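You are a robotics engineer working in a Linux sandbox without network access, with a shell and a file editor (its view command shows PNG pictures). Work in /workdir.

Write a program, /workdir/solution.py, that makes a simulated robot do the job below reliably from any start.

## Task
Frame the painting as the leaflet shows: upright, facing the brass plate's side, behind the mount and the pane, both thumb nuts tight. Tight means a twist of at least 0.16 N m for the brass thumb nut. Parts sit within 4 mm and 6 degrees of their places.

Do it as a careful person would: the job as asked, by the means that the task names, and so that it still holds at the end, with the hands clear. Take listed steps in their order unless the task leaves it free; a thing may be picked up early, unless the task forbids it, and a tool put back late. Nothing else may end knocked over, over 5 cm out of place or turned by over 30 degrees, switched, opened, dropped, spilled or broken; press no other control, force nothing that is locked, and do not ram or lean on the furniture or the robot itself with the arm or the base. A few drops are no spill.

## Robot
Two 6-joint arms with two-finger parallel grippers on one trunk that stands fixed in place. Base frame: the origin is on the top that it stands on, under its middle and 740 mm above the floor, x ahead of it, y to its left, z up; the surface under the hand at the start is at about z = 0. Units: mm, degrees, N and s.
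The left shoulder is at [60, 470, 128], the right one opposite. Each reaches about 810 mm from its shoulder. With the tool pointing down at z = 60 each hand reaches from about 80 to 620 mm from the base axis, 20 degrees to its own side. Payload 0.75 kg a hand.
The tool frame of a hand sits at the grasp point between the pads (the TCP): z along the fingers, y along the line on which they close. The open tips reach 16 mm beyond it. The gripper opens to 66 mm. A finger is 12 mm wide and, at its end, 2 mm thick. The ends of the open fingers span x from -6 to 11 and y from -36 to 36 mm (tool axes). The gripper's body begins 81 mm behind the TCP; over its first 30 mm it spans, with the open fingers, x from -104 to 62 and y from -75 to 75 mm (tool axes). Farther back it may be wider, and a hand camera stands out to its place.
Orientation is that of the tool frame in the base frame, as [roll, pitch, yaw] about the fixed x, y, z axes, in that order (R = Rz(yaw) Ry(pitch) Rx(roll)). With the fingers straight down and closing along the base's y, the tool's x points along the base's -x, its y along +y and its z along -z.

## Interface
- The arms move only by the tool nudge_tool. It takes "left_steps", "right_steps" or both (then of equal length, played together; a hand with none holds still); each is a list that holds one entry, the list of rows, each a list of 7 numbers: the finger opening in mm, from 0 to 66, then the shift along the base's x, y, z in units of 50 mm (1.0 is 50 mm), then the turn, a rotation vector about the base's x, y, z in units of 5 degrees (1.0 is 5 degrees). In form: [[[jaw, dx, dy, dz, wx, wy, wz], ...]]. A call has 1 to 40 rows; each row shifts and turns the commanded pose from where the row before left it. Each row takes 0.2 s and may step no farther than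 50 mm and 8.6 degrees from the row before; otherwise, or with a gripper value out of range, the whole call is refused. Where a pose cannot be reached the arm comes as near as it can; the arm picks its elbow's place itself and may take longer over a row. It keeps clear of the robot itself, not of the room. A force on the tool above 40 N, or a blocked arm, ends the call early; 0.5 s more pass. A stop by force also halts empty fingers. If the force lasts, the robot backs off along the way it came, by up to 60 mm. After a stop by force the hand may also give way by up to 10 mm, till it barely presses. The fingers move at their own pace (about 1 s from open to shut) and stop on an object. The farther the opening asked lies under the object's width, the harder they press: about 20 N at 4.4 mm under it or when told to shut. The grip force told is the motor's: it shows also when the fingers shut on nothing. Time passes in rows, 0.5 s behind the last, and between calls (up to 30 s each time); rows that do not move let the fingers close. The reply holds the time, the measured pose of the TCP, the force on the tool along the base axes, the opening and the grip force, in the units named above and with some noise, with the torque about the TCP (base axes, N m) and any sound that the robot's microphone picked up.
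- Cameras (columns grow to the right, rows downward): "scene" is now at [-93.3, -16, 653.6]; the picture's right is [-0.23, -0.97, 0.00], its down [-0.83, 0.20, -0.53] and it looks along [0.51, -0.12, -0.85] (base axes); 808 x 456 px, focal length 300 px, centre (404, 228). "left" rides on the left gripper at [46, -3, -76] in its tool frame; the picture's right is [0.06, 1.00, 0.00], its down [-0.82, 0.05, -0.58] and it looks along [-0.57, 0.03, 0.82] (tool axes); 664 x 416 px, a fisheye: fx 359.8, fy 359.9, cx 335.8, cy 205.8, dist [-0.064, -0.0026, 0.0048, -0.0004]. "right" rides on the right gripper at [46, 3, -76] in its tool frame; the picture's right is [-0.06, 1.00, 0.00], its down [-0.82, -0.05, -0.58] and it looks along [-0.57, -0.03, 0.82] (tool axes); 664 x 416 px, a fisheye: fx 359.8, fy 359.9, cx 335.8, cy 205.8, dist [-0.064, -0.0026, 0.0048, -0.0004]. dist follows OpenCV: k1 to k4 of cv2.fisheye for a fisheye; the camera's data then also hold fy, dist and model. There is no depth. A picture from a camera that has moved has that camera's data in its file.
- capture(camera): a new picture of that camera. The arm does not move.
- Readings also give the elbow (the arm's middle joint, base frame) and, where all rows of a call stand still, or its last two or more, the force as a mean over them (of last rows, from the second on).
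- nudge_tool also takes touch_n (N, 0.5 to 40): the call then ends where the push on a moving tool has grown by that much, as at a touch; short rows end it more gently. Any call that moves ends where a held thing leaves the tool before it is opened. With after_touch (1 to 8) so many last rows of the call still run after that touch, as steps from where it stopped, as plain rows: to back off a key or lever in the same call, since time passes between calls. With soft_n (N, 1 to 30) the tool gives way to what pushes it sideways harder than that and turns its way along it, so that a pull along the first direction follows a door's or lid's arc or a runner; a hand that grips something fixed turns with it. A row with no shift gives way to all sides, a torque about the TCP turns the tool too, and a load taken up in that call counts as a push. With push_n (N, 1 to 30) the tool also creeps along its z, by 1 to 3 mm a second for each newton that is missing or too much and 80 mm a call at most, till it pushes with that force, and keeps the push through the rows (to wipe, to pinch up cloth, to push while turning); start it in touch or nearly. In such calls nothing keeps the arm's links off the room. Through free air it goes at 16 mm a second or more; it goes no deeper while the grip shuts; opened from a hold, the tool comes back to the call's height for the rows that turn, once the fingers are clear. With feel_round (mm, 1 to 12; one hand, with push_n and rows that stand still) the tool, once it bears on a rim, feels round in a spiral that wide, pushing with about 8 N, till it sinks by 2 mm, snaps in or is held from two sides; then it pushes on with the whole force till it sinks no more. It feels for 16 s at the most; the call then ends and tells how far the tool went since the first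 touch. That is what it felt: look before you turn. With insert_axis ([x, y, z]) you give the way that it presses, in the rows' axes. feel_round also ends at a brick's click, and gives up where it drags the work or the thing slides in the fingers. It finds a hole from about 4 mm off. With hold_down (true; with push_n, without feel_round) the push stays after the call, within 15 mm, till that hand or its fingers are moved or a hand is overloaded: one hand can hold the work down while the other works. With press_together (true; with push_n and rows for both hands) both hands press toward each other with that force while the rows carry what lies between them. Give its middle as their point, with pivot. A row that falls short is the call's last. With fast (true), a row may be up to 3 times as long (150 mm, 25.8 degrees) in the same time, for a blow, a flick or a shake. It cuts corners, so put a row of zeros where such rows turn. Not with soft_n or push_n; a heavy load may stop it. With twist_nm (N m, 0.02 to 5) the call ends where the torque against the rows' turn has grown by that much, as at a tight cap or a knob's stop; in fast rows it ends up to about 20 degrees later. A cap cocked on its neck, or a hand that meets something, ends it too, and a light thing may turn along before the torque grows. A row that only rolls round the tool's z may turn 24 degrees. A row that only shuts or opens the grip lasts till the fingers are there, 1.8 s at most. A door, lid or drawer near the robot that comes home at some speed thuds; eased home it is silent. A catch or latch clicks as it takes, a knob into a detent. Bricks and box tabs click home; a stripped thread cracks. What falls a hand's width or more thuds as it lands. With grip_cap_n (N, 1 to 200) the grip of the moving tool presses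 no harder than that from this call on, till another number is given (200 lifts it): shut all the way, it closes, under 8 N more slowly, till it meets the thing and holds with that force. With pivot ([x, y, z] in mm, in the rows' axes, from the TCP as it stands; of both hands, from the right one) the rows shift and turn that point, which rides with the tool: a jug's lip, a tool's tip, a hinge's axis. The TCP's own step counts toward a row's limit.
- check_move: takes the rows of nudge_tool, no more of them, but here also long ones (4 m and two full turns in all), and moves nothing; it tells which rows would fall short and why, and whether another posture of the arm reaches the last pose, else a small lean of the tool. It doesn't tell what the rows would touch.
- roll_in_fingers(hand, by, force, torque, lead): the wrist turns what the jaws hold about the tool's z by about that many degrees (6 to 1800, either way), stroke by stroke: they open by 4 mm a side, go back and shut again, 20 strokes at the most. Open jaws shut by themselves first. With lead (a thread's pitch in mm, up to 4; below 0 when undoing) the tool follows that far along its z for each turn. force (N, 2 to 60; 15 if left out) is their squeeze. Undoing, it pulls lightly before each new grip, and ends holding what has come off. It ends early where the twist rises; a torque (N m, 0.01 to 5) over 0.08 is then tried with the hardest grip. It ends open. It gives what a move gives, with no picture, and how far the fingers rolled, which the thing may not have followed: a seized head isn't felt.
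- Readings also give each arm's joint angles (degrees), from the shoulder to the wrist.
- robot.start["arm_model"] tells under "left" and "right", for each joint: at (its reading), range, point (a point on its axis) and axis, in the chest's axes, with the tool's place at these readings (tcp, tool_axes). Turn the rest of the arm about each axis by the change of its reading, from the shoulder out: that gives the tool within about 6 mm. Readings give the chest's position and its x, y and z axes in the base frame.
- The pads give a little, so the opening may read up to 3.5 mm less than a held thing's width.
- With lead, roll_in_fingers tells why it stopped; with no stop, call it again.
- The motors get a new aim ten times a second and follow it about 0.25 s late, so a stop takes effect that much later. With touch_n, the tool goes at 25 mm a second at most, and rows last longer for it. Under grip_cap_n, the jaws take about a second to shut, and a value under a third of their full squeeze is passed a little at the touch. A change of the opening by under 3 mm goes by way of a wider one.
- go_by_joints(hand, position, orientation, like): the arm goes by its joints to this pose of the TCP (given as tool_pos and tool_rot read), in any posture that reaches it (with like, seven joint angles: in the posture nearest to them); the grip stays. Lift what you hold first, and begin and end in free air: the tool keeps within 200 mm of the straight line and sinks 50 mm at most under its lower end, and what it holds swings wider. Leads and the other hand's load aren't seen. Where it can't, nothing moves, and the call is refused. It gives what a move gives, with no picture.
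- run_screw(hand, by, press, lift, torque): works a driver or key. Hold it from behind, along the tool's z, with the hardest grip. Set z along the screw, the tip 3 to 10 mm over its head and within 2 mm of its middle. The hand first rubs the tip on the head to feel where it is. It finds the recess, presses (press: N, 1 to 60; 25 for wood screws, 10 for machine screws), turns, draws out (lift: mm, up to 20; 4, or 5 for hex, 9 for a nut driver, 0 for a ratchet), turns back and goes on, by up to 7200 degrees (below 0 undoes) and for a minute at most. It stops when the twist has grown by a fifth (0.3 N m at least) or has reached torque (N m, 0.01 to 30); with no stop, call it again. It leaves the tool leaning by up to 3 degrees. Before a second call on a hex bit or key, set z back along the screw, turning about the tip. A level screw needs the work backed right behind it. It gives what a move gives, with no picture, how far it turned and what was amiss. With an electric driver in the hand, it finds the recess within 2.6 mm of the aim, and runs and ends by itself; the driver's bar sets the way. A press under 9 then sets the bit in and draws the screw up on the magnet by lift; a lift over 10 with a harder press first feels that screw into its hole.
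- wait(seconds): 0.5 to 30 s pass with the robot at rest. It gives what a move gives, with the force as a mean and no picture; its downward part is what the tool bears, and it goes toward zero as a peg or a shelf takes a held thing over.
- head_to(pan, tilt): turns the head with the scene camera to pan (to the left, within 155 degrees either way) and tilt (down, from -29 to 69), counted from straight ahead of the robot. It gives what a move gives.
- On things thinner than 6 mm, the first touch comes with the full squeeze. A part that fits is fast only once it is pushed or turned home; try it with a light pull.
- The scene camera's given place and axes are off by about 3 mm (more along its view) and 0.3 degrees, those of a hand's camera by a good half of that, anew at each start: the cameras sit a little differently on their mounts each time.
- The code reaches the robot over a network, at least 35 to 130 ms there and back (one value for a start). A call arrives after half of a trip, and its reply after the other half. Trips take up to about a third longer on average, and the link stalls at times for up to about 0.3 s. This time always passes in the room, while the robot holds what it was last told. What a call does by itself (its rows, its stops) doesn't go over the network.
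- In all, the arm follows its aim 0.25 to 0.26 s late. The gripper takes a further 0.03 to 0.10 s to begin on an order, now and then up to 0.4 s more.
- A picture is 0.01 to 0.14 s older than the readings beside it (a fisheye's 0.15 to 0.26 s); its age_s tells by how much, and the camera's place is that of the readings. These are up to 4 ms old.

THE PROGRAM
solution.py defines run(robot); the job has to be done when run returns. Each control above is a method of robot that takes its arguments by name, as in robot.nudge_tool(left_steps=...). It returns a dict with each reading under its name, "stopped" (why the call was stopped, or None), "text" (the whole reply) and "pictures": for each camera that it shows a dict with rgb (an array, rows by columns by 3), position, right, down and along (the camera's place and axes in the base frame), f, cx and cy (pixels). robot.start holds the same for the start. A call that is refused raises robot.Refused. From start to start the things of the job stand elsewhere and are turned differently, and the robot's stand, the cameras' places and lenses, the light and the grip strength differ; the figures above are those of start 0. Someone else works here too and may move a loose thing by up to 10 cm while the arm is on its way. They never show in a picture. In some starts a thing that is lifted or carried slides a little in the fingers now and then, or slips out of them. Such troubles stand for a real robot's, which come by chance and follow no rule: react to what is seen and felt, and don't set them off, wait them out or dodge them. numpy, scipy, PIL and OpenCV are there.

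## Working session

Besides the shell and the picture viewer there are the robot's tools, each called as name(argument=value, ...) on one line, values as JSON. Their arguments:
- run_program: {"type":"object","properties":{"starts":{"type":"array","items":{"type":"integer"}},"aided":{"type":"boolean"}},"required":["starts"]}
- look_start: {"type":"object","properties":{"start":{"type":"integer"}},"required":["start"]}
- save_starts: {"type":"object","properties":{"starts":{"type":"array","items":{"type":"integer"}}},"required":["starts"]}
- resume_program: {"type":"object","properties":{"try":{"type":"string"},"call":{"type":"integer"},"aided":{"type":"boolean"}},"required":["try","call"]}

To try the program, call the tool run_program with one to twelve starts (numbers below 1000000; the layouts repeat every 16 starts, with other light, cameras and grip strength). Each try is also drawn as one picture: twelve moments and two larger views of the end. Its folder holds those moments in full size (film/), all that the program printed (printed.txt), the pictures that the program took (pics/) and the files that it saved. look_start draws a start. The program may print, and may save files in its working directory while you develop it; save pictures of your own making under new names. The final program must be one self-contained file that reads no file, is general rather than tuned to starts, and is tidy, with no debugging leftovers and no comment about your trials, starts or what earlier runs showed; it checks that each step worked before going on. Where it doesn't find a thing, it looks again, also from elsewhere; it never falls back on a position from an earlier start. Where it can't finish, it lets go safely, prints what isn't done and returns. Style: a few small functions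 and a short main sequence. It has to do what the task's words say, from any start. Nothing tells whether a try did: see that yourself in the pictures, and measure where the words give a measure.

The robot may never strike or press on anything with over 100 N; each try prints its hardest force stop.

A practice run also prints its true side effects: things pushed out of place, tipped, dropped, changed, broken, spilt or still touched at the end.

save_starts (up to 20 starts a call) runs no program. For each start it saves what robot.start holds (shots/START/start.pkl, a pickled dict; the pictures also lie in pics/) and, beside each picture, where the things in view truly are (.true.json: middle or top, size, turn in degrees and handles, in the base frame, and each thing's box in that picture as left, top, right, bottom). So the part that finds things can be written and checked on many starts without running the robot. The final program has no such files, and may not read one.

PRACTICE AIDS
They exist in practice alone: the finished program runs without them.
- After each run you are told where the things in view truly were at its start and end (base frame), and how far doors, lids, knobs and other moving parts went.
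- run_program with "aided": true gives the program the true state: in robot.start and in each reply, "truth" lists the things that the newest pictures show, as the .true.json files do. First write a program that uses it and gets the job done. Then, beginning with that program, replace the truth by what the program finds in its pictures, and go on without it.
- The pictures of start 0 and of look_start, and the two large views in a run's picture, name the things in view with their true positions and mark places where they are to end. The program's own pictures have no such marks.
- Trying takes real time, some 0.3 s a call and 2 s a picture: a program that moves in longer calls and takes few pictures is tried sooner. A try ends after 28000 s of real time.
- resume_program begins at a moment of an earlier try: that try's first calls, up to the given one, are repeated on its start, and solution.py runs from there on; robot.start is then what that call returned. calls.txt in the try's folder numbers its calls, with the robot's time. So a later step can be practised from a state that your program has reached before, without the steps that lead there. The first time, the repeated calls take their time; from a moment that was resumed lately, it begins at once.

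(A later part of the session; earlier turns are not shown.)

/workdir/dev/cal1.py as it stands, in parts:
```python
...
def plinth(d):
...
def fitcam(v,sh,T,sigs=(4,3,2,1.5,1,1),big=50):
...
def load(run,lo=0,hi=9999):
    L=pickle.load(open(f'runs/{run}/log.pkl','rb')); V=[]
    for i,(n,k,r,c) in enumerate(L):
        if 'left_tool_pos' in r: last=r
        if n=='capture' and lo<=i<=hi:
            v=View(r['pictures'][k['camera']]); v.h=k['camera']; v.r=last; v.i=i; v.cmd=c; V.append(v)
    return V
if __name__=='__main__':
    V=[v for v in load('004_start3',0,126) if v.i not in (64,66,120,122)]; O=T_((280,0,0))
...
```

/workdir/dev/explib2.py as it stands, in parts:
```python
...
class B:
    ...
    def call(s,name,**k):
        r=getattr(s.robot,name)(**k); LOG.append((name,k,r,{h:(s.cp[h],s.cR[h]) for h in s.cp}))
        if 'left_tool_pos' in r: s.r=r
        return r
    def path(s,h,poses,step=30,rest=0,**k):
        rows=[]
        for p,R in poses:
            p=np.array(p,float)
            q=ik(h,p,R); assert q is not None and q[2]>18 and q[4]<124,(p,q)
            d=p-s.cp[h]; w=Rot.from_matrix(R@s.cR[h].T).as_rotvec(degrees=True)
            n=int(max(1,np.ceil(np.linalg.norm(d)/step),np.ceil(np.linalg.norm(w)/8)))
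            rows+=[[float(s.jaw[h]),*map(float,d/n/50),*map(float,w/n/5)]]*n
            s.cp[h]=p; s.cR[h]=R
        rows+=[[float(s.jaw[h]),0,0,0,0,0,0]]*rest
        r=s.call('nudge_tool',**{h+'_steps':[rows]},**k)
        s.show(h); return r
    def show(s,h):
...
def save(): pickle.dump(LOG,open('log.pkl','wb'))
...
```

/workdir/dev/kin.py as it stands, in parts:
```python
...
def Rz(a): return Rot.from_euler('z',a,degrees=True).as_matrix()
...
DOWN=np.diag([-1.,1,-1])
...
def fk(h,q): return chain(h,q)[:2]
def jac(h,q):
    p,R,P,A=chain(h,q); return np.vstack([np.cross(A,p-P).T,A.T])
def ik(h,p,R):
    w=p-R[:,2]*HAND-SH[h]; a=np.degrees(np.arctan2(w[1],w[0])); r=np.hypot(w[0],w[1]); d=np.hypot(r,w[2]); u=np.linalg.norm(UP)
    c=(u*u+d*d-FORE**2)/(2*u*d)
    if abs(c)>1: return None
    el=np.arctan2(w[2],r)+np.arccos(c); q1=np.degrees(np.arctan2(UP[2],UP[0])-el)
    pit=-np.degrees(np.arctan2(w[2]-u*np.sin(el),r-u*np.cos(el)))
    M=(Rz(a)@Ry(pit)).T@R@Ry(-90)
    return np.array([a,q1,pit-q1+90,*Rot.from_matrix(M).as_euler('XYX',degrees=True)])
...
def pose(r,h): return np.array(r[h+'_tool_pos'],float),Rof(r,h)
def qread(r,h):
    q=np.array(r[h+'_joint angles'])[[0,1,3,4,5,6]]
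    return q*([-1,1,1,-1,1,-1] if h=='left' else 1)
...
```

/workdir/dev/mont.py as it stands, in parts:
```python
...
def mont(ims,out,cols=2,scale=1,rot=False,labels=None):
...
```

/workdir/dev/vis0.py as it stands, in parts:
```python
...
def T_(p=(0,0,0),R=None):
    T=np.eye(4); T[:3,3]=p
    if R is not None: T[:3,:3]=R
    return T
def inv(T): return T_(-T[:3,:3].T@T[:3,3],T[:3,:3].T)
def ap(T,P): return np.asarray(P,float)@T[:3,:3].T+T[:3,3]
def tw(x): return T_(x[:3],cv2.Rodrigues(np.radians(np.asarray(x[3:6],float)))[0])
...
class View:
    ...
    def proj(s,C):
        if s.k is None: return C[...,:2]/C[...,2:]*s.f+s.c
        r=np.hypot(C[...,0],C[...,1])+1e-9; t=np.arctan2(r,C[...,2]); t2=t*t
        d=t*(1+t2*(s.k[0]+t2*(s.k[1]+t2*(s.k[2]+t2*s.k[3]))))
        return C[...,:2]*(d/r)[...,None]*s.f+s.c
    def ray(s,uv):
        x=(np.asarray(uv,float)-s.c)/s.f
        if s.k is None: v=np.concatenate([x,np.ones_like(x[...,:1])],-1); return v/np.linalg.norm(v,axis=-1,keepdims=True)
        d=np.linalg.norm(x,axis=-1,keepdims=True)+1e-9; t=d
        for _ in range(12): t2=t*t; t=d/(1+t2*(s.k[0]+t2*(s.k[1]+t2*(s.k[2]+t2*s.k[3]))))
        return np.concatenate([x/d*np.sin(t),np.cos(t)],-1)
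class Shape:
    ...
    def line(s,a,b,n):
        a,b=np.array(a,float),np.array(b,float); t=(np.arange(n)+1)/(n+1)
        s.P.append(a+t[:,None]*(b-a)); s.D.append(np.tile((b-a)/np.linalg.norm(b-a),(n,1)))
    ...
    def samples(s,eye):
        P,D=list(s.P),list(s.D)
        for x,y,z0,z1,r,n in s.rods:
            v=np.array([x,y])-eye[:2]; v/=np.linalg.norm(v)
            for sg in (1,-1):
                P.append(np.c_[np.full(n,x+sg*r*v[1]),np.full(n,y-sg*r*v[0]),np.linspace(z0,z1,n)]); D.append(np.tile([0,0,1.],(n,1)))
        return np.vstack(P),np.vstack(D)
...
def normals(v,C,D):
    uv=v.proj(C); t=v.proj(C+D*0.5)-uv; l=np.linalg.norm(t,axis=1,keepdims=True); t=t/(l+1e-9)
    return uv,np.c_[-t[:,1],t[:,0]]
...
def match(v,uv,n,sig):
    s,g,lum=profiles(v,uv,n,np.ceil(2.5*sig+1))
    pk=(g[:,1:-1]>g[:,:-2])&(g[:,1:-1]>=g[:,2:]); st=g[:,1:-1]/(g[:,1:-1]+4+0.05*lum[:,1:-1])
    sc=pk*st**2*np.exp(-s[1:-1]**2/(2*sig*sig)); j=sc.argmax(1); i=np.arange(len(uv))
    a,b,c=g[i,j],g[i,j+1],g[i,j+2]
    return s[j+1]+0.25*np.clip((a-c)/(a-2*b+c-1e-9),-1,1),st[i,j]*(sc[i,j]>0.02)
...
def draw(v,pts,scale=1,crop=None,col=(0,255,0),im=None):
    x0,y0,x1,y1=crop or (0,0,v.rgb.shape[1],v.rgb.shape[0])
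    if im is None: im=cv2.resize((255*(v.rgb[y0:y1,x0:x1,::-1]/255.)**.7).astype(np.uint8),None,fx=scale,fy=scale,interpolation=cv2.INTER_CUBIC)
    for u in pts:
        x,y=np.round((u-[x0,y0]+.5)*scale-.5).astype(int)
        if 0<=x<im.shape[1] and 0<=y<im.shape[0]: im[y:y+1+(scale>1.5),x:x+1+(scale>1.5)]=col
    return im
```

```bash
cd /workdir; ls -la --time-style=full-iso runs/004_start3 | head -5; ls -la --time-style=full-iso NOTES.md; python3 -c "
import sys,pickle; sys.path.insert(0,'dev')
from kin import *
np.set_printoptions(suppress=True,linewidth=200,precision=2)
L=pickle.load(open('runs/003_start7/log.pkl','rb')); h='left'
E=[];W=[]
for n,k,r,c in L:
    if n=='nudge_tool':
        q=ik(h,*pose(r,h)); E.append(np.r_[qread(r,h)-ik(h,*c[h]),1]); W.append(np.r_[r[h+'_force'],r[h+'_ft_torque']])
E=np.array(E);W=np.array(W)
X=np.linalg.lstsq(E,W,rcond=None)[0]; print(X.T); print((E@X-W).std(0),W.std(0))
J=jac(h,q); J[:3]/=1000; print(J); print(J.T@X.T); print(J[:3].T@X.T[:3]);print(J[3:].T@X.T[3:])
for i in range(0,37): print(i+1,E[i,:6],W[i])
"
```

```text
total 70172
drwxr-xr-x 4 agent agent     4096 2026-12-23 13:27:44.552534136 +0000 .
drwxr-xr-x 5 agent agent     4096 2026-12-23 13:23:25.688524674 +0000 ..
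-rw-r--r-- 1 agent agent     3212 1970-01-01 00:00:00.000000000 +0000 calls.txt
drwxr-xr-x 2 agent agent     4096 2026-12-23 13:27:44.536534135 +0000 film
-rw-r--r-- 1 agent agent 479 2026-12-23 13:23:06.306645407 +0000 NOTES.md
[[-4.21  2.71 -6.1   7.32 -5.3   3.2   2.13]
 [ 7.89 -3.72  7.2  -6.75  5.9  -3.06 -1.96]
 [-5.37 -0.61 -6.46  6.21 -3.06  3.34  3.92]
 [ 0.08  0.07  0.07  0.29  0.3   0.06 -0.01]
 [-0.06  0.03  0.07  0.06  0.19  0.09 -0.03]
 [-0.03  0.02 -0.   -0.03 -0.03 -0.05 -0.01]]
[2.52 3.05 2.55 0.13 0.07 0.02] [4.55 5.43 3.78 0.21 0.1  0.02]
[[ 0.35  0.06 -0.1   0.16 -0.12 -0.  ]
 [ 0.27 -0.08  0.13  0.12  0.16  0.  ]
 [-0.   -0.45 -0.29 -0.    0.01  0.  ]
 [ 0.    0.79  0.79  0.61  0.79 -0.03]
 [ 0.    0.62  0.62 -0.78  0.62  0.02]
 [ 1.    0.    0.    0.11 -0.01 -1.  ]]
[[ 0.64 -0.04 -0.18  0.7  -0.28  0.24  0.2 ]
 [ 1.55  0.79  2.06 -1.53  0.94 -0.96 -1.5 ]
 [ 3.05 -0.52  3.55 -3.17  2.55 -1.6  -1.65]
 [ 0.41 -0.01 -0.07  0.43 -0.07  0.08  0.1 ]
 [ 1.75 -0.85  1.94 -1.65  1.91 -0.75 -0.57]
 [ 0.03 -0.02 -0.    0.02  0.03  0.05  0.01]]
[[ 0.68 -0.06 -0.18  0.73 -0.25  0.29  0.21]
 [ 1.53  0.72  1.95 -1.8   0.59 -1.06 -1.47]
 [ 3.02 -0.59  3.44 -3.44  2.2  -1.7  -1.61]
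 [ 0.32 -0.03 -0.06  0.31 -0.1   0.12  0.09]
 [ 1.72 -0.92  1.84 -1.92  1.56 -0.85 -0.54]
 [ 0.   -0.    0.   -0.    0.   -0.   -0.  ]]
[[-0.03  0.02 -0.   -0.03 -0.03 -0.05 -0.01]
 [ 0.03  0.07  0.1   0.27  0.35  0.1  -0.03]
 [ 0.03  0.07  0.1   0.27  0.35  0.1  -0.03]
 [ 0.09  0.02 -0.01  0.12  0.03 -0.04  0.02]
 [ 0.03  0.07  0.1   0.27  0.35  0.1  -0.03]
 [ 0.03 -0.02 -0.    0.02  0.03  0.05  0.01]]
1 [ 0.35 -0.19  0.93 -0.4  -0.34 -0.25] [-7.6  10.   -7.6  -0.26 -0.15  0.01]
2 [ 0.35  0.01  0.73 -0.4  -0.24 -0.15] [-6.9   9.6  -5.5  -0.26 -0.12  0.01]
3 [ 0.35  0.01  0.63 -0.4  -0.24 -0.15] [-7.1   9.2  -6.3  -0.28 -0.12  0.01]
4 [ 0.25 -0.09  0.73 -0.5  -0.34 -0.05] [-7.8   9.1  -7.1  -0.28 -0.12  0.01]
5 [ 0.15 -0.09  0.73 -0.6  -0.34  0.05] [-5.5   7.9  -4.9  -0.21 -0.05  0.02]
6 [ 0.05  0.01  0.53 -0.4  -0.04  0.05] [-7.6   9.   -6.2  -0.25 -0.15 -0.01]
7 [ 0.05  0.01  0.63 -0.5  -0.14 -0.05] [-5.7   6.7  -3.6  -0.04  0.    0.01]
8 [ 0.05 -0.09  0.73 -0.6  -0.24 -0.05] [-6.4   6.1  -3.   -0.13  0.01  0.02]
9 [ 0.05 -0.19  0.83 -0.7  -0.34 -0.05] [-4.7   5.3  -2.2  -0.13 -0.01  0.03]
10 [ 0.05  0.01  0.63 -0.5  -0.14 -0.05] [-9.5  10.2  -7.1  -0.31 -0.1   0.  ]
11 [ 0.15 -0.09  0.73 -0.6  -0.24  0.05] [-7.4   7.5  -5.1  -0.19 -0.07  0.03]
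12 [ 0.05 -0.09  0.83 -0.7  -0.34 -0.05] [-8.    8.7  -5.2  -0.18 -0.08  0.03]
13 [ 0.15 -0.19  0.83 -0.8  -0.44  0.05] [-6.5   7.7  -4.9  -0.15 -0.07  0.  ]
14 [ 0.25 -0.09  0.73 -0.7  -0.34  0.15] [-3.4   5.3  -2.4  -0.13 -0.05  0.  ]
15 [ 0.35  0.11  0.53 -0.6  -0.14  0.25] [-7.    9.9  -5.9  -0.21 -0.14 -0.02]
16 [ 0.25  0.21  0.43 -0.5  -0.04  0.15] [-4.6   6.2  -3.5  -0.17 -0.09 -0.03]
17 [ 0.25  0.31  0.23 -0.4   0.06  0.25] [-3.9   6.3  -3.1  -0.25 -0.1   0.01]
18 [ 0.35  0.41  0.13 -0.4   0.16  0.35] [ 2.6  -2.    3.5   0.27  0.11 -0.03]
19 [ 0.35  0.51  0.03 -0.3   0.26  0.25] [-1.3   2.7  -0.5   0.07 -0.06 -0.02]
20 [ 0.25  0.61 -0.07 -0.2   0.36  0.25] [ 1.8  -2.3   2.4   0.16  0.04  0.01]
21 [ 0.25  0.71 -0.17 -0.5   0.36  0.25] [ 1.4  -3.    3.    0.28  0.12 -0.02]
22 [ 0.35  0.81 -0.17 -0.4   0.36  0.25] [ 4.7  -4.1   4.2   0.26  0.12 -0.04]
23 [ 0.25  0.91 -0.27 -0.3   0.46  0.25] [ 3.   -4.    2.9   0.16  0.04 -0.03]
24 [ 0.25  1.01 -0.37 -0.2   0.56  0.15] [ 0.4   0.1   0.5   0.08  0.04 -0.03]
25 [ 0.25  1.11 -0.37 -0.4   0.56  0.25] [ 5.6  -6.3   5.4   0.29  0.12 -0.03]
26 [ 0.25  1.21  0.13 -0.3   0.06  0.25] [ 6.5  -7.6   4.8   0.23  0.12 -0.02]
27 [ 0.15  1.31  0.13 -0.2   0.16  0.15] [ 8.4  -9.1   5.5   0.26  0.16 -0.01]
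28 [ 0.05  1.21  0.33 -0.3   0.06  0.05] [ 3.4  -5.3   1.7   0.22  0.11  0.02]
29 [-0.05  1.11  0.43 -0.4  -0.14 -0.05] [ 1.   -2.1  -0.3   0.14  0.04  0.02]
30 [ 0.05  1.01  0.53 -0.5  -0.24 -0.05] [ 1.1  -2.    0.4   0.13  0.01  0.06]
31 [-0.05  0.81  0.63 -0.5  -0.24 -0.15] [-1.4   1.6  -3.1  -0.27 -0.13  0.03]
32 [ 0.05  0.71  0.63 -0.6  -0.24 -0.05] [-5.4   6.6  -6.7  -0.31 -0.13  0.04]
33 [ 0.15  0.61  0.63 -0.7  -0.34  0.05] [-4.3   3.8  -5.   -0.25 -0.07  0.04]
34 [ 0.05  0.51  0.63 -0.4  -0.14 -0.05] [-6.1   7.   -6.8  -0.3  -0.17  0.01]
35 [ 0.05  0.41  0.53 -0.5  -0.04  0.05] [-7.    8.2  -6.2  -0.31 -0.13 -0.01]
36 [ 0.05  0.31  0.53 -0.6  -0.14  0.05] [-5.9   5.7  -4.8  -0.24 -0.05  0.01]
37 [ 0.15  0.21  0.63 -0.7  -0.24  0.05] [-3.4   2.6  -3.1  -0.15 -0.06  0.02]
```

```bash
cd /workdir; sed -i 's/        s.show(h); return r/        return r/' dev/explib2.py; cat dev/kin.py dev/explib2.py > solution.py; cat >> solution.py <<'EOF'
def run(robot):
    b=B(robot); rng=np.random.default_rng(0)
    try:
        Q0={}
        for h,sg in (('left',1),('right',-1)):
            b.cp[h]=np.array([330,sg*170,250.]); b.cR[h]=Rz(-sg*90)@DOWN
            r=b.call('go_by_joints',hand=h,position=b.cp[h].tolist(),orientation=Rot.from_matrix(b.cR[h]).as_euler('xyz',degrees=True).tolist())
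            Q0[h]=ik(h,b.cp[h],b.cR[h])
        D={h:np.zeros(6) for h in Q0}; V={h:np.zeros(6) for h in Q0}
        for i in range(130):
            k={}
            for h in Q0:
                sw=rng.random(6)<0.15
                V[h]=np.where(sw|(i==0),rng.choice([-1,1],6)*rng.choice([0,.08,.15,.3,.6],6),V[h])
                V[h]=np.where(abs(D[h])>2.5,-np.sign(D[h])*abs(V[h]),V[h])
                D[h]=D[h]+V[h]
                p,R=fk(h,Q0[h]+D[h]); w=Rot.from_matrix(R@b.cR[h].T).as_rotvec(degrees=True)
                k[h+'_steps']=[[[66,*map(float,(p-b.cp[h])/50),*map(float,w/5)],[66,0,0,0,0,0,0]]]
                b.cp[h]=p; b.cR[h]=R
            b.call('nudge_tool',**k)
    finally: save()
EOF
```

```text
(no output)
```

run_program(starts=[12,2,14], aided=true)

```text
start 12: the program ran to its end; ended at 140 s after 132 calls; force stops 0; side effects: none; picture: runs/005_start12/film.png
truly, at the start (base frame, mm): grooved frame side middle [109.0, -153.0, 52.0], turned -22.0 degrees; grooved frame side middle [247.0, -226.0, 52.0], turned -16.0 degrees; wheat field painting middle [166.0, 230.0, 65.0], turned -53.0 degrees; cream window mount middle [254.0, 296.0, 65.0], turned -53.0 degrees; clear pane middle [210.0, 263.0, 65.0], turned -53.0 degrees; frame top rail middle [356.0, -351.0, 11.0], turned 57.0 degrees; brass thumb nut middle [157.0, -235.0, 11.0], turned -72.0 degrees; brass thumb nut middle [235.0, -374.0, 11.0], turned -9.0 degrees; slate plinth middle [280.0, 0.0, 83.0], turned -90.0 degrees; slotted block middle [210.0, 263.0, 15.0], turned -53.0 degrees; leaflet middle [559.0, -348.0, 133.0], turned -91.0 degrees
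truly, at the end (base frame, mm): grooved frame side middle [109.0, -153.0, 52.0], turned -22.0 degrees; grooved frame side middle [247.0, -226.0, 52.0], turned -16.0 degrees; wheat field painting middle [166.0, 230.0, 65.0], turned -53.0 degrees; cream window mount middle [254.0, 296.0, 65.0], turned -53.0 degrees; clear pane middle [210.0, 263.0, 65.0], turned -53.0 degrees; frame top rail middle [356.0, -351.0, 11.0], turned 57.0 degrees; brass thumb nut middle [157.0, -235.0, 11.0], turned -72.0 degrees; brass thumb nut middle [235.0, -374.0, 11.0], turned -9.0 degrees; slotted block middle [210.0, 263.0, 15.0], turned -53.0 degrees; slate plinth middle [280.0, 0.0, 83.0], turned -90.0 degrees; leaflet middle [559.0, -348.0, 133.0], turned -91.0 degrees

start 2: the program ran to its end; ended at 132 s after 132 calls; force stops 0; side effects: none; picture: runs/005_start2/film.png
truly, at the start (base frame, mm): grooved frame side middle [284.0, -225.0, 52.0], turned 1.0 degrees; grooved frame side middle [300.0, -342.0, 52.0], turned 12.0 degrees; wheat field painting middle [230.0, 229.0, 65.0], turned -53.0 degrees; cream window mount middle [318.0, 295.0, 65.0], turned -53.0 degrees; clear pane middle [274.0, 262.0, 65.0], turned -53.0 degrees; frame top rail middle [390.0, -292.0, 11.0], turned -76.0 degrees; brass thumb nut middle [182.0, -265.0, 11.0], turned -16.0 degrees; brass thumb nut middle [234.0, -396.0, 11.0], turned -86.0 degrees; slate plinth middle [330.0, -50.0, 83.0], turned -90.0 degrees; slotted block middle [274.0, 262.0, 15.0], turned -53.0 degrees; leaflet middle [603.0, -388.0, 133.0], turned -95.0 degrees
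truly, at the end (base frame, mm): grooved frame side middle [284.0, -225.0, 52.0], turned 1.0 degrees; grooved frame side middle [300.0, -342.0, 52.0], turned 12.0 degrees; wheat field painting middle [230.0, 229.0, 65.0], turned -53.0 degrees; cream window mount middle [318.0, 295.0, 65.0], turned -53.0 degrees; clear pane middle [274.0, 262.0, 65.0], turned -53.0 degrees; frame top rail middle [390.0, -292.0, 11.0], turned -76.0 degrees; brass thumb nut middle [182.0, -265.0, 11.0], turned -16.0 degrees; brass thumb nut middle [234.0, -396.0, 11.0], turned -86.0 degrees; slate plinth middle [330.0, -50.0, 83.0], turned -90.0 degrees; slotted block middle [274.0, 262.0, 15.0], turned -53.0 degrees; leaflet middle [603.0, -388.0, 133.0], turned -95.0 degrees

start 14: the program ran to its end; ended at 131 s after 132 calls; force stops 0; side effects: none; picture: runs/005_start14/film.png
truly, at the start (base frame, mm): grooved frame side middle [173.0, -84.0, 52.0], turned -5.0 degrees; grooved frame side middle [180.0, -235.0, 52.0], turned 56.0 degrees; wheat field painting middle [164.0, 305.0, 65.0], turned -98.0 degrees; cream window mount middle [273.0, 289.0, 65.0], turned -98.0 degrees; clear pane middle [219.0, 297.0, 65.0], turned -98.0 degrees; frame top rail middle [299.0, -253.0, 11.0], turned 71.0 degrees; brass thumb nut middle [147.0, -367.0, 11.0], turned -129.0 degrees; brass thumb nut middle [357.0, -404.0, 11.0], turned -93.0 degrees; slate plinth middle [280.0, 0.0, 83.0], turned -90.0 degrees; slotted block middle [219.0, 297.0, 15.0], turned -98.0 degrees; leaflet middle [498.0, -391.0, 133.0], turned -91.0 degrees
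truly, at the end (base frame, mm): grooved frame side middle [173.0, -84.0, 52.0], turned -5.0 degrees; grooved frame side middle [180.0, -235.0, 52.0], turned 56.0 degrees; wheat field painting middle [164.0, 305.0, 65.0], turned -98.0 degrees; cream window mount middle [273.0, 289.0, 65.0], turned -98.0 degrees; clear pane middle [219.0, 297.0, 65.0], turned -98.0 degrees; frame top rail middle [299.0, -253.0, 11.0], turned 71.0 degrees; brass thumb nut middle [147.0, -367.0, 11.0], turned -129.0 degrees; brass thumb nut middle [357.0, -404.0, 11.0], turned -93.0 degrees; slate plinth middle [280.0, 0.0, 83.0], turned -90.0 degrees; slotted block middle [219.0, 297.0, 15.0], turned -98.0 degrees; leaflet middle [498.0, -391.0, 133.0], turned -91.0 degrees
```

```bash
cd /workdir; ls runs; python3 -c "import matplotlib; print(matplotlib.__version__)"; python3 -c "
import sys,pickle,glob; sys.path.insert(0,'dev')
from kin import *; import cv2
L=pickle.load(open(glob.glob('runs/*_start12')[0]+'/log.pkl','rb'))
W=np.full((6*190,1500,3),255,np.uint8)
for a,h in enumerate(('left',)):
    C=np.array([ik(h,*c[h]) for n,k,r,c in L[2:]]); Q=np.array([qread(r,h) for n,k,r,c in L[2:]])
    for j in range(6):
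        for X,col in ((C,(255,0,0)),(Q,(0,0,255))):
            P=np.c_[np.arange(len(X))*11.4,j*190+95-(X[:,j]-C[0,j])*28].astype(np.int32)
            cv2.polylines(W,[P],False,col,1,cv2.LINE_AA)
            for p in P: cv2.circle(W,tuple(map(int,p)),2,col,-1)
cv2.imwrite('pics/a.png',W)"
```

```text
002_start7
003_start7
004_start3
005_start12
005_start14
005_start2Traceback (most recent call last):
  File "<string>", line 1, in <module>
    import matplotlib; print(matplotlib.__version__)
    ^^^^^^^^^^^^^^^^^
ModuleNotFoundError: No module named 'matplotlib'
```

View /workdir/pics/a.png

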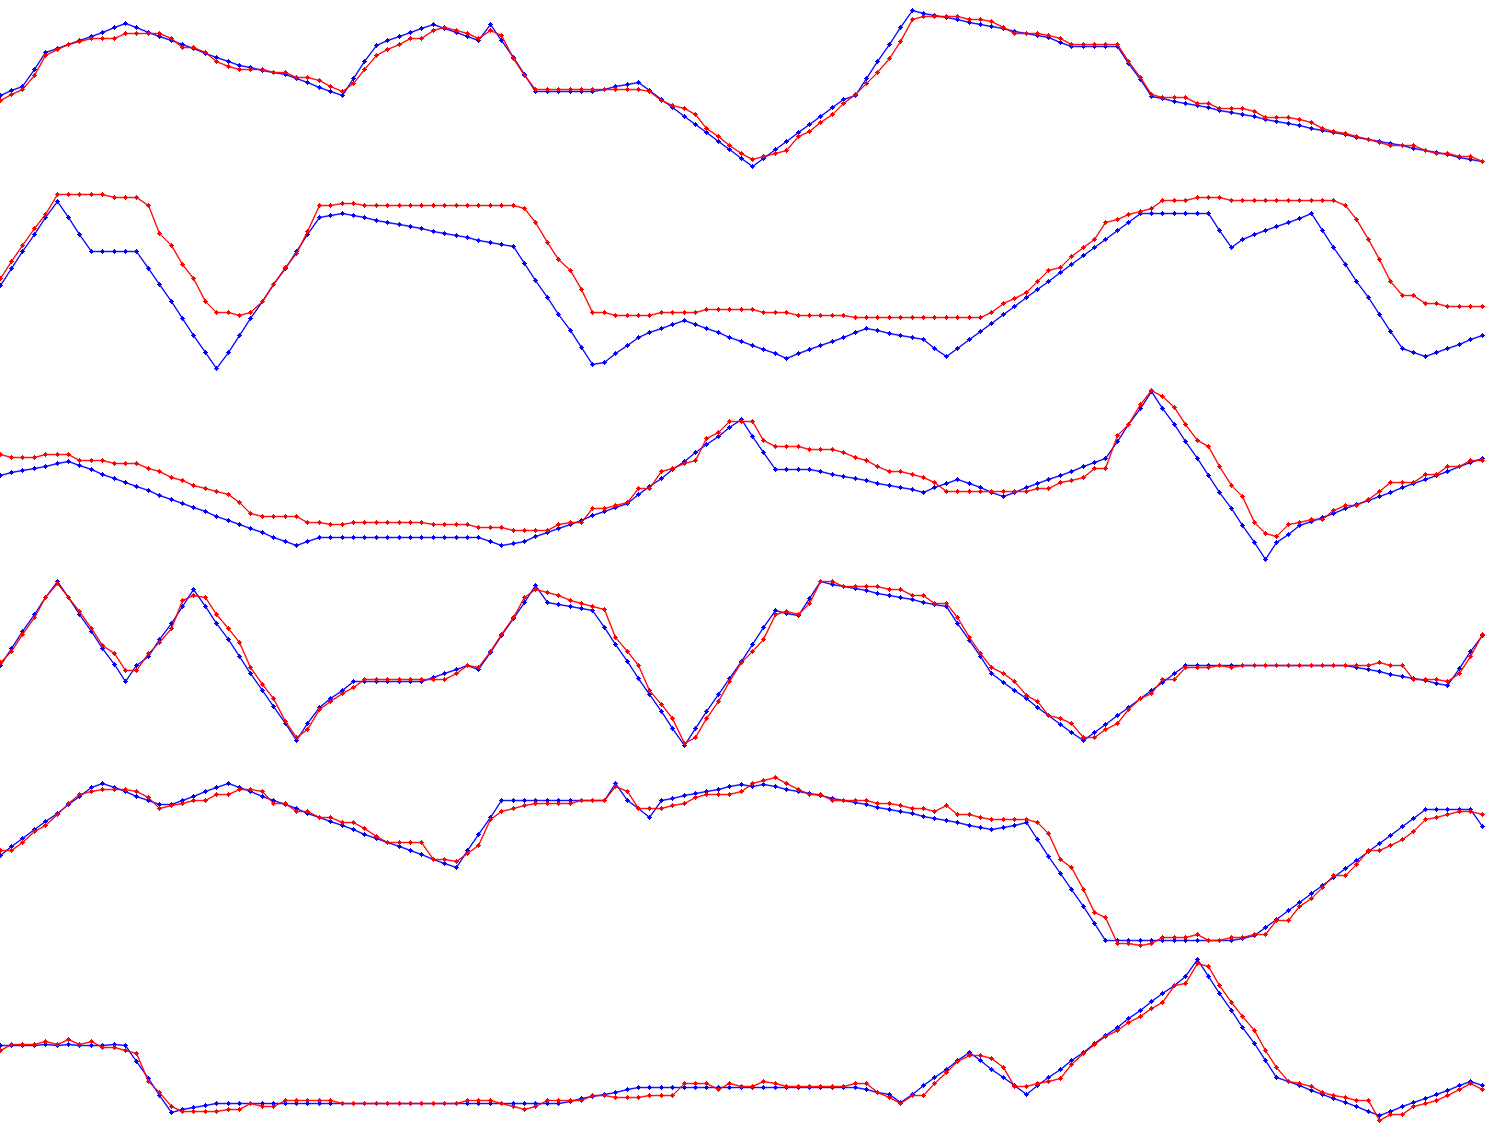

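```bash
cd /workdir
python3 -c "
import sys,pickle,glob; sys.path.insert(0,'dev')
from kin import *
np.set_printoptions(suppress=True,linewidth=200,precision=2)
for s in (12,2,14):
  L=pickle.load(open(f'runs/005_start{s}/log.pkl','rb'))
  for h in ('left','right'):
    C=np.array([ik(h,*c[h]) for n,k,r,c in L[2:]]); Q=np.array([qread(r,h) for n,k,r,c in L[2:]]); Q2=np.array([ik(h,*pose(r,h)) for n,k,r,c in L[2:]])
    d=np.diff(Q,axis=0); dc=np.diff(C,axis=0); E=(Q-C)[1:]
    up=np.array([np.mean(E[(d[:,j]>.15)&(dc[:,j]>0),j]) for j in range(6)]); dn=np.array([np.mean(E[(d[:,j]<-.15)&(dc[:,j]<0),j]) for j in range(6)])
    sd=np.array([np.std(E[(d[:,j]>.15)&(dc[:,j]>0),j]) for j in range(6)])
    print(s,h,'up',up,'dn',dn,'sd',sd,'rng',E.max(0)-E.min(0))
print((Q2-Q).mean(0),(Q2-Q).std(0))
for s in range(16):
    st=pickle.load(open(f'shots/{s}/start.pkl','rb')); print(st['left_tool_rot'],st['right_tool_rot'],qread(st,'right')[[2,4]],end=' | ')
"
cat > dev/fing.py <<'EOF'
import sys,pickle; sys.path.insert(0,'dev')
from cal1 import *
def M0(h):
    s=-1 if h=='left' else 1
    return T_((46.5,2.75*s,-76),Rot.from_euler('ZXZ',[-90+3.45*s,35.1,180],degrees=True).as_matrix())
def finger(d,w):
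    s=Shape(); P=np.array(d).reshape(-1,3)
    for sg in (1,-1):
        Q=(P+[0,w/2,0])*[1,sg,1]
        for a,b,n in ((0,1,14),(1,2,5),(2,3,10),(3,4,10)): s.line(Q[a],Q[b],n)
    return s
if __name__=='__main__':
    V=load('003_start7')
    for v in V: v.w=v.r['left_gripper_width']; v.key='7left'; v.M=M0('left')
    V=V[1:5]
    for s in range(16):
        st=pickle.load(open(f'shots/{s}/start.pkl','rb'))
        for h in ('left','right'):
            v=View(st['pictures'][h]); v.w=66; v.key=f'{s}{h}'; v.M=M0(h); V.append(v)
    v=V[4]
    for uv in ((219,123),(221.5,154),(180,275),(148,400)):
        r=v.M[:3,:3]@v.ray(uv); print(v.M[:3,3]+r*(-33-v.M[1,3])/r[1])
    r=v.M[:3,:3]@v.ray((52,187)); print(v.M[:3,3]+r*(10-v.M[0,3])/r[0])
    d=np.array([[10,22,-28],[5,.3,16],[-5,.3,16],[-20,1,-20],[-22,2,-50]],float).ravel()
    keys=sorted({v.key for v in V}); X=np.zeros((len(keys),6)); d0=d.copy()
    for sig in (10,10,6,6,4,3,2,1.5,1,1,1):
        n=len(d)+X.size; A=np.zeros((n,n)); b=np.zeros(n)
        pw=np.r_[np.full(len(d),1/5.),np.tile(1/np.array([1,1,2,.15,.15,.15]),len(keys))]**2; A+=np.diag(pw); b-=pw*np.r_[d*0,X.ravel()]; q=[]
        for v in V:
            k=keys.index(v.key); idx=np.r_[:len(d),len(d)+6*k:len(d)+6*k+6]; T=inv(v.M@tw(X[k])); P,D=finger(d,v.w).samples(np.zeros(3))
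            uv,nn=normals(v,ap(T,P),D@T[:3,:3].T); dd,w=match(v,uv,nn,sig); w=w/np.sqrt(1+(dd/.5/sig)**2)/sig*(uv[:,1]<410); v.uv=uv; q.append(np.mean(abs(dd)<.5))
            f=lambda x:((v.proj(ap(inv(v.M@tw(x[-6:])),finger(x[:-6],v.w).samples(np.zeros(3))[0]))-uv)*nn).sum(1)*w
            x=np.r_[d,X[k]]; J=np.array([f(x+e*1e-3)/1e-3 for e in np.eye(len(x))]).T; A[np.ix_(idx,idx)]+=J.T@J; b[idx]+=J.T@(dd*w)
        x=np.linalg.solve(A,b); d=d+x[:len(d)]; X+=x[len(d):].reshape(-1,6)
    print(d.reshape(-1,3),np.array(q)); print(X.mean(0),X.std(0),X[keys.index('3left')],X[keys.index('3right')])
    mont([draw(v,v.uv,1) for v in (V[1],V[3],V[4],V[5])],'pics/a.png',2)
EOF
python3 dev/fing.py
```

```text
12 left up [-0.22  0.24  0.12 -0.1  -0.16 -0.1 ] dn [0.07 1.99 0.7  0.21 0.21 0.11] sd [0.13 0.15 0.15 0.13 0.16 0.11] rng [0.85 2.3  1.46 1.1  1.26 0.84]
12 right up [-0.17  0.28  0.02 -0.1  -0.14 -0.16] dn [ 0.14  2.04  0.6   0.04  0.05 -0.07] sd [0.1  0.15 0.17 0.1  0.14 0.13] rng [0.8  2.45 1.3  0.7  0.8  0.7 ]
2 left up [-0.13  0.16  0.06 -0.1   0.06 -0.11] dn [0.07 2.31 0.42 0.2  0.25 0.24] sd [0.11 0.19 0.17 0.14 0.2  0.17] rng [0.7  2.8  1.2  0.97 1.04 1.1 ]
2 right up [-0.15  0.25  0.07 -0.1  -0.11 -0.14] dn [ 0.12  2.02  0.7   0.   -0.    0.1 ] sd [0.13 0.2  0.24 0.11 0.29 0.18] rng [0.7  2.59 2.   0.6  1.2  0.97]
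14 left up [-0.15  0.13  0.21 -0.08 -0.07 -0.16] dn [0.04 2.16 0.55 0.24 0.18 0.18] sd [0.08 0.12 0.21 0.11 0.15 0.08] rng [0.64 2.64 1.21 0.85 1.01 0.9 ]
14 right up [-0.15  0.18  0.02 -0.14 -0.18 -0.19] dn [0.11 2.23 0.66 0.05 0.19 0.08] sd [0.12 0.12 0.18 0.16 0.22 0.16] rng [0.76 2.75 1.4  0.8  1.22 1.1 ]
[-0.01 -0.01  0.    0.02 -0.02  0.04] [0.03 0.04 0.06 0.04 0.05 0.05]
[179.5, -0.4, 180.0] [-179.8, -0.1, -179.9] [ 30.9 109.8] | [179.6, -0.5, -179.9] [-179.4, -0.4, -179.9] [ 50.1 101.8] | [179.4, -0.5, -179.9] [-179.4, -0.4, -179.9] [68.5 97.8] | [179.6, -0.5, 180.0] [-179.5, -0.5, -179.8] [73.3 93.7] | [179.6, -0.4, 180.0] [-179.2, -0.4, -179.9] [ 34.4 108.6] | [179.9, -0.4, 180.0] [-179.3, -0.4, -179.8] [ 43.  104.8] | [179.7, -0.4, 180.0] [-179.3, -0.4, -179.9] [ 36.9 107.4] | [179.8, -0.3, 180.0] [-179.8, -0.7, -179.9] [99.1 85.5] | [179.4, -0.5, -180.0] [-179.3, -0.4, -179.9] [ 57.4 103.9] | [179.4, -0.5, -180.0] [-179.5, -0.5, -179.9] [80.3 91.7] | [179.7, -0.3, 179.9] [-179.2, -0.4, -179.9] [ 34.3 108.5] | [179.3, -0.5, 179.9] [-179.5, -0.5, -179.9] [80.2 91.8] | [179.6, -0.5, -180.0] [-179.4, -0.3, -179.9] [ 57.5 103.8] | [179.7, -0.6, -180.0] [-179.5, -0.4, -179.9] [64.2 96.6] | [179.6, -0.4, 179.9] [-179.6, -0.4, -179.9] [61.6 97.4] | [179.4, -0.4, 179.9] [-179.6, -0.3, -180.0] [ 72.5 100.9] | [  9.69 -33.    13.64]
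[  0.04 -33.    13.38]
[ -7.93 -33.   -27.13]
[-12.07 -33.   -56.03]
[ 10.   -68.78 -21.97]
[[  7.34  23.77 -26.92]
 [  9.48   0.17  16.82]
 [ -1.3   -0.09  16.2 ]
 [-15.68   3.9  -23.34]
 [-24.9    6.46 -48.5 ]] [0.76 0.72 0.74 0.76 0.72 0.68 0.69 0.72 0.74 0.63 0.79 0.68 0.68 0.62 0.64 0.67 0.73 0.71 0.69 0.73 0.65 0.74 0.68 0.76 0.73 0.62 0.69 0.62 0.69 0.73 0.72 0.71 0.68 0.72 0.69 0.76]
[-0.02  0.    0.01 -0.    0.02  0.03] [0.88 0.95 1.94 0.02 0.05 0.07] [ 0.71 -0.4  -4.17 -0.04  0.09  0.12] [ 1.12  0.91  0.35 -0.02  0.01 -0.11]
```

```bash
cd /workdir; cat > dev/col.py <<'EOF'
import sys,pickle,json; sys.path.insert(0,'dev')
from cal1 import *
PT={'grooved frame side':[(4,11,52),(4,-11,52),(0,0,20),(0,0,0)],'frame top rail':[(x,y,10.5) for x in(-60,0,60) for y in(-12,12)],'brass thumb nut':[(0,0,0),(5,5,0),(5,-5,0),(-5,5,0),(-5,-5,0)],
'slate plinth':[(x,y,-63) for x in (-110,110) for y in (-30,0)]+[(0,-33,-63)],'leaflet':[(x,-90,-120) for x in (-190,-30)],'wheat field painting':[(x,0,-15) for x in (-50,0,50)],'cream window mount':[(x,0,42) for x in (-50,0,50)],'clear pane':[(x,0,51) for x in (-50,0,50)]}
out={k:[] for k in PT}; ims=[]
sh=plinth([20,34,38.8,22,99,18,86.5,2.5,42.85])
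for s in range(16):
    st=pickle.load(open(f'shots/{s}/start.pkl','rb')); v=View(st['pictures']['scene']); v.h='scene'; tr=json.load(open(f'shots/{s}/pics/000_scene.true.json'))['things']
    O=T_([t for t in tr if t['name']=='slate plinth'][0]['centre'])@T_((0,0,-83)); T=O@fitcam(v,sh,inv(O)@v.T,(2,1.5,1,1),6)
    def at(P): u=v.proj(ap(inv(T),P)); return cv2.remap(v.im,u[None].astype(np.float32),None,1)[0]
    G=np.mgrid[80:450:10,-400:400:10,0:1].reshape(3,-1).T; c=at(G); tab=np.median(c[c[:,0]>np.median(c[:,0])],0)
    def feat(c): l=np.log((c+4)/(tab+4)); return np.stack([l[...,1],l[...,0]-l[...,1],l[...,1]-l[...,2]],-1)
    for t in tr: out[t['name']]+=list(feat(at(ap(T_(t['centre'],Rz(t['yaw'])),PT[t['name']]))))
    if s in (3,5,8,9):
        F=feat(v.im); ims.append(np.clip(np.dstack([128-F[...,2]*300,128-F[...,1]*600,200+F[...,0]*100]),0,255).astype(np.uint8)[60:360,130:730])
for k,x in out.items(): print(k,np.percentile(x,[5,25,50,75,95],axis=0).T.round(2).tolist())
v=[v for v in [View(r['pictures']['right']) for n,k,r in pickle.load(open('runs/002_start7/log.pkl','rb'))[25:26]]][0]
ims.append(draw(v,[],3,(340,155,480,255))[::-1,::-1].copy())
v=load('004_start3',139,139)[0]; ims.append(draw(v,[],3,(265,95,435,195))[::-1,::-1].copy())
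mont(ims,'pics/a.png',2)
EOF
python3 dev/col.py
```

```text
Traceback (most recent call last):
  File "/workdir/dev/col.py", line 13, in <module>
    for t in tr: out[t['name']]+=list(feat(at(ap(T_(t['centre'],Rz(t['yaw'])),PT[t['name']]))))
                 ~~~^^^^^^^^^^^
KeyError: 'slotted block'
```

View /workdir/pics/a.png

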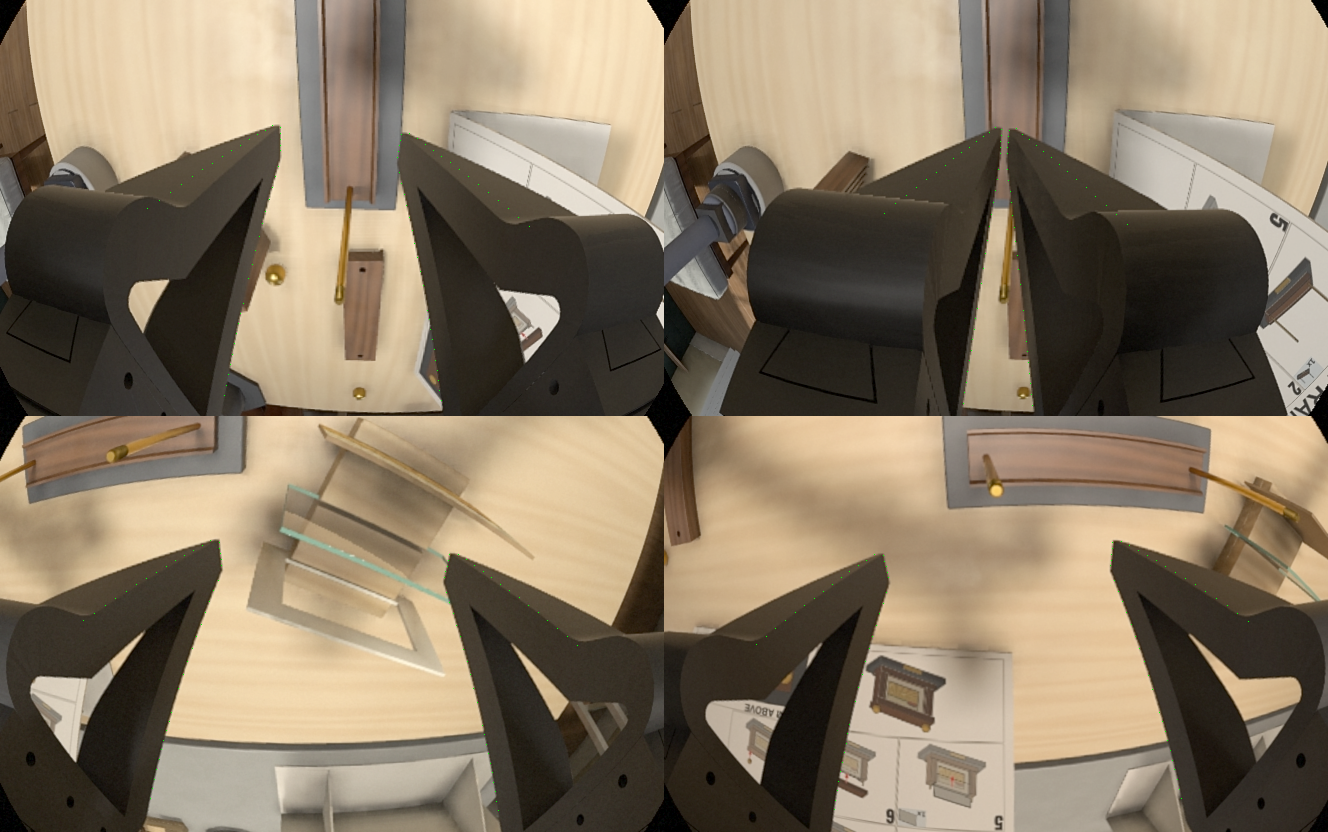

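```bash
cd /workdir; sed -i 's/\[\[10,22,-28\],\[5,.3,16\],\[-5,.3,16\],\[-20,1,-20\],\[-22,2,-50\]\]/[[12,33,-22],[9.5,2,16.5],[9.5,.1,16.5],[-1.3,0,16.2],[-15.7,3.9,-23.3],[-24.9,6.5,-48.5]]/; s/((0,1,14),(1,2,5),(2,3,10),(3,4,10))/((0,1,14),(2,3,5),(3,4,10),(4,5,10))/' dev/fing.py; python3 dev/fing.py; sed -i "s/^    for t in tr: out/    for t in [t for t in tr if t['name'] in PT]: out/" dev/col.py; python3 dev/col.py
```

```text
[  9.69 -33.    13.64]
[  0.04 -33.    13.38]
[ -7.93 -33.   -27.13]
[-12.07 -33.   -56.03]
[ 10.   -68.78 -21.97]
[[ 17.56  21.75 -29.36]
 [  8.37   2.7   16.01]
 [  9.23   0.1   16.62]
 [ -1.36  -0.04  16.34]
 [-15.51   3.86 -22.85]
 [-24.56   6.36 -47.6 ]] [0.99 0.92 0.96 0.88 0.99 0.96 1.   1.   0.99 0.99 1.   0.96 0.99 0.96 0.96 0.9  0.97 0.99 0.96 0.97 1.   1.   0.99 0.96 0.99 0.92 0.99 0.91 0.97 1.   0.99 0.99 1.   0.95 1.   0.91]
[-0.04  0.    0.   -0.    0.02  0.02] [0.88 1.03 1.98 0.04 0.07 0.08] [ 0.71 -0.38 -4.22 -0.06  0.08  0.13] [ 1.05  1.02  0.24 -0.02  0.05 -0.16]
grooved frame side [[-1.74, -1.26, -1.03, -0.86, -0.62], [0.09, 0.16, 0.2, 0.23, 0.3], [-0.07, 0.04, 0.1, 0.17, 0.29]]
frame top rail [[-1.46, -1.12, -1.02, -0.86, -0.65], [0.1, 0.15, 0.17, 0.2, 0.23], [-0.07, -0.02, 0.03, 0.08, 0.13]]
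brass thumb nut [[-1.22, -1.0, -0.82, -0.55, 0.12], [-0.04, 0.07, 0.17, 0.23, 0.28], [0.13, 0.46, 0.76, 0.99, 1.29]]
slate plinth [[-0.96, -0.81, -0.75, -0.71, -0.65], [-0.16, -0.16, -0.15, -0.14, -0.13], [-0.28, -0.27, -0.26, -0.26, -0.24]]
leaflet [[-0.54, -0.2, -0.12, -0.06, -0.02], [-0.1, -0.1, -0.09, -0.09, -0.07], [-0.19, -0.19, -0.18, -0.17, -0.15]]
wheat field painting [[-0.89, -0.8, -0.74, -0.68, -0.63], [0.1, 0.16, 0.18, 0.2, 0.21], [0.27, 0.59, 0.7, 0.79, 0.86]]
cream window mount [[-0.59, -0.34, -0.24, -0.16, -0.01], [-0.08, -0.07, -0.06, -0.05, -0.03], [-0.13, -0.1, -0.09, -0.07, -0.04]]
clear pane [[-0.4, -0.3, -0.24, -0.15, -0.08], [-0.17, -0.12, -0.1, -0.08, -0.04], [-0.06, -0.03, -0.02, 0.01, 0.03]]
```

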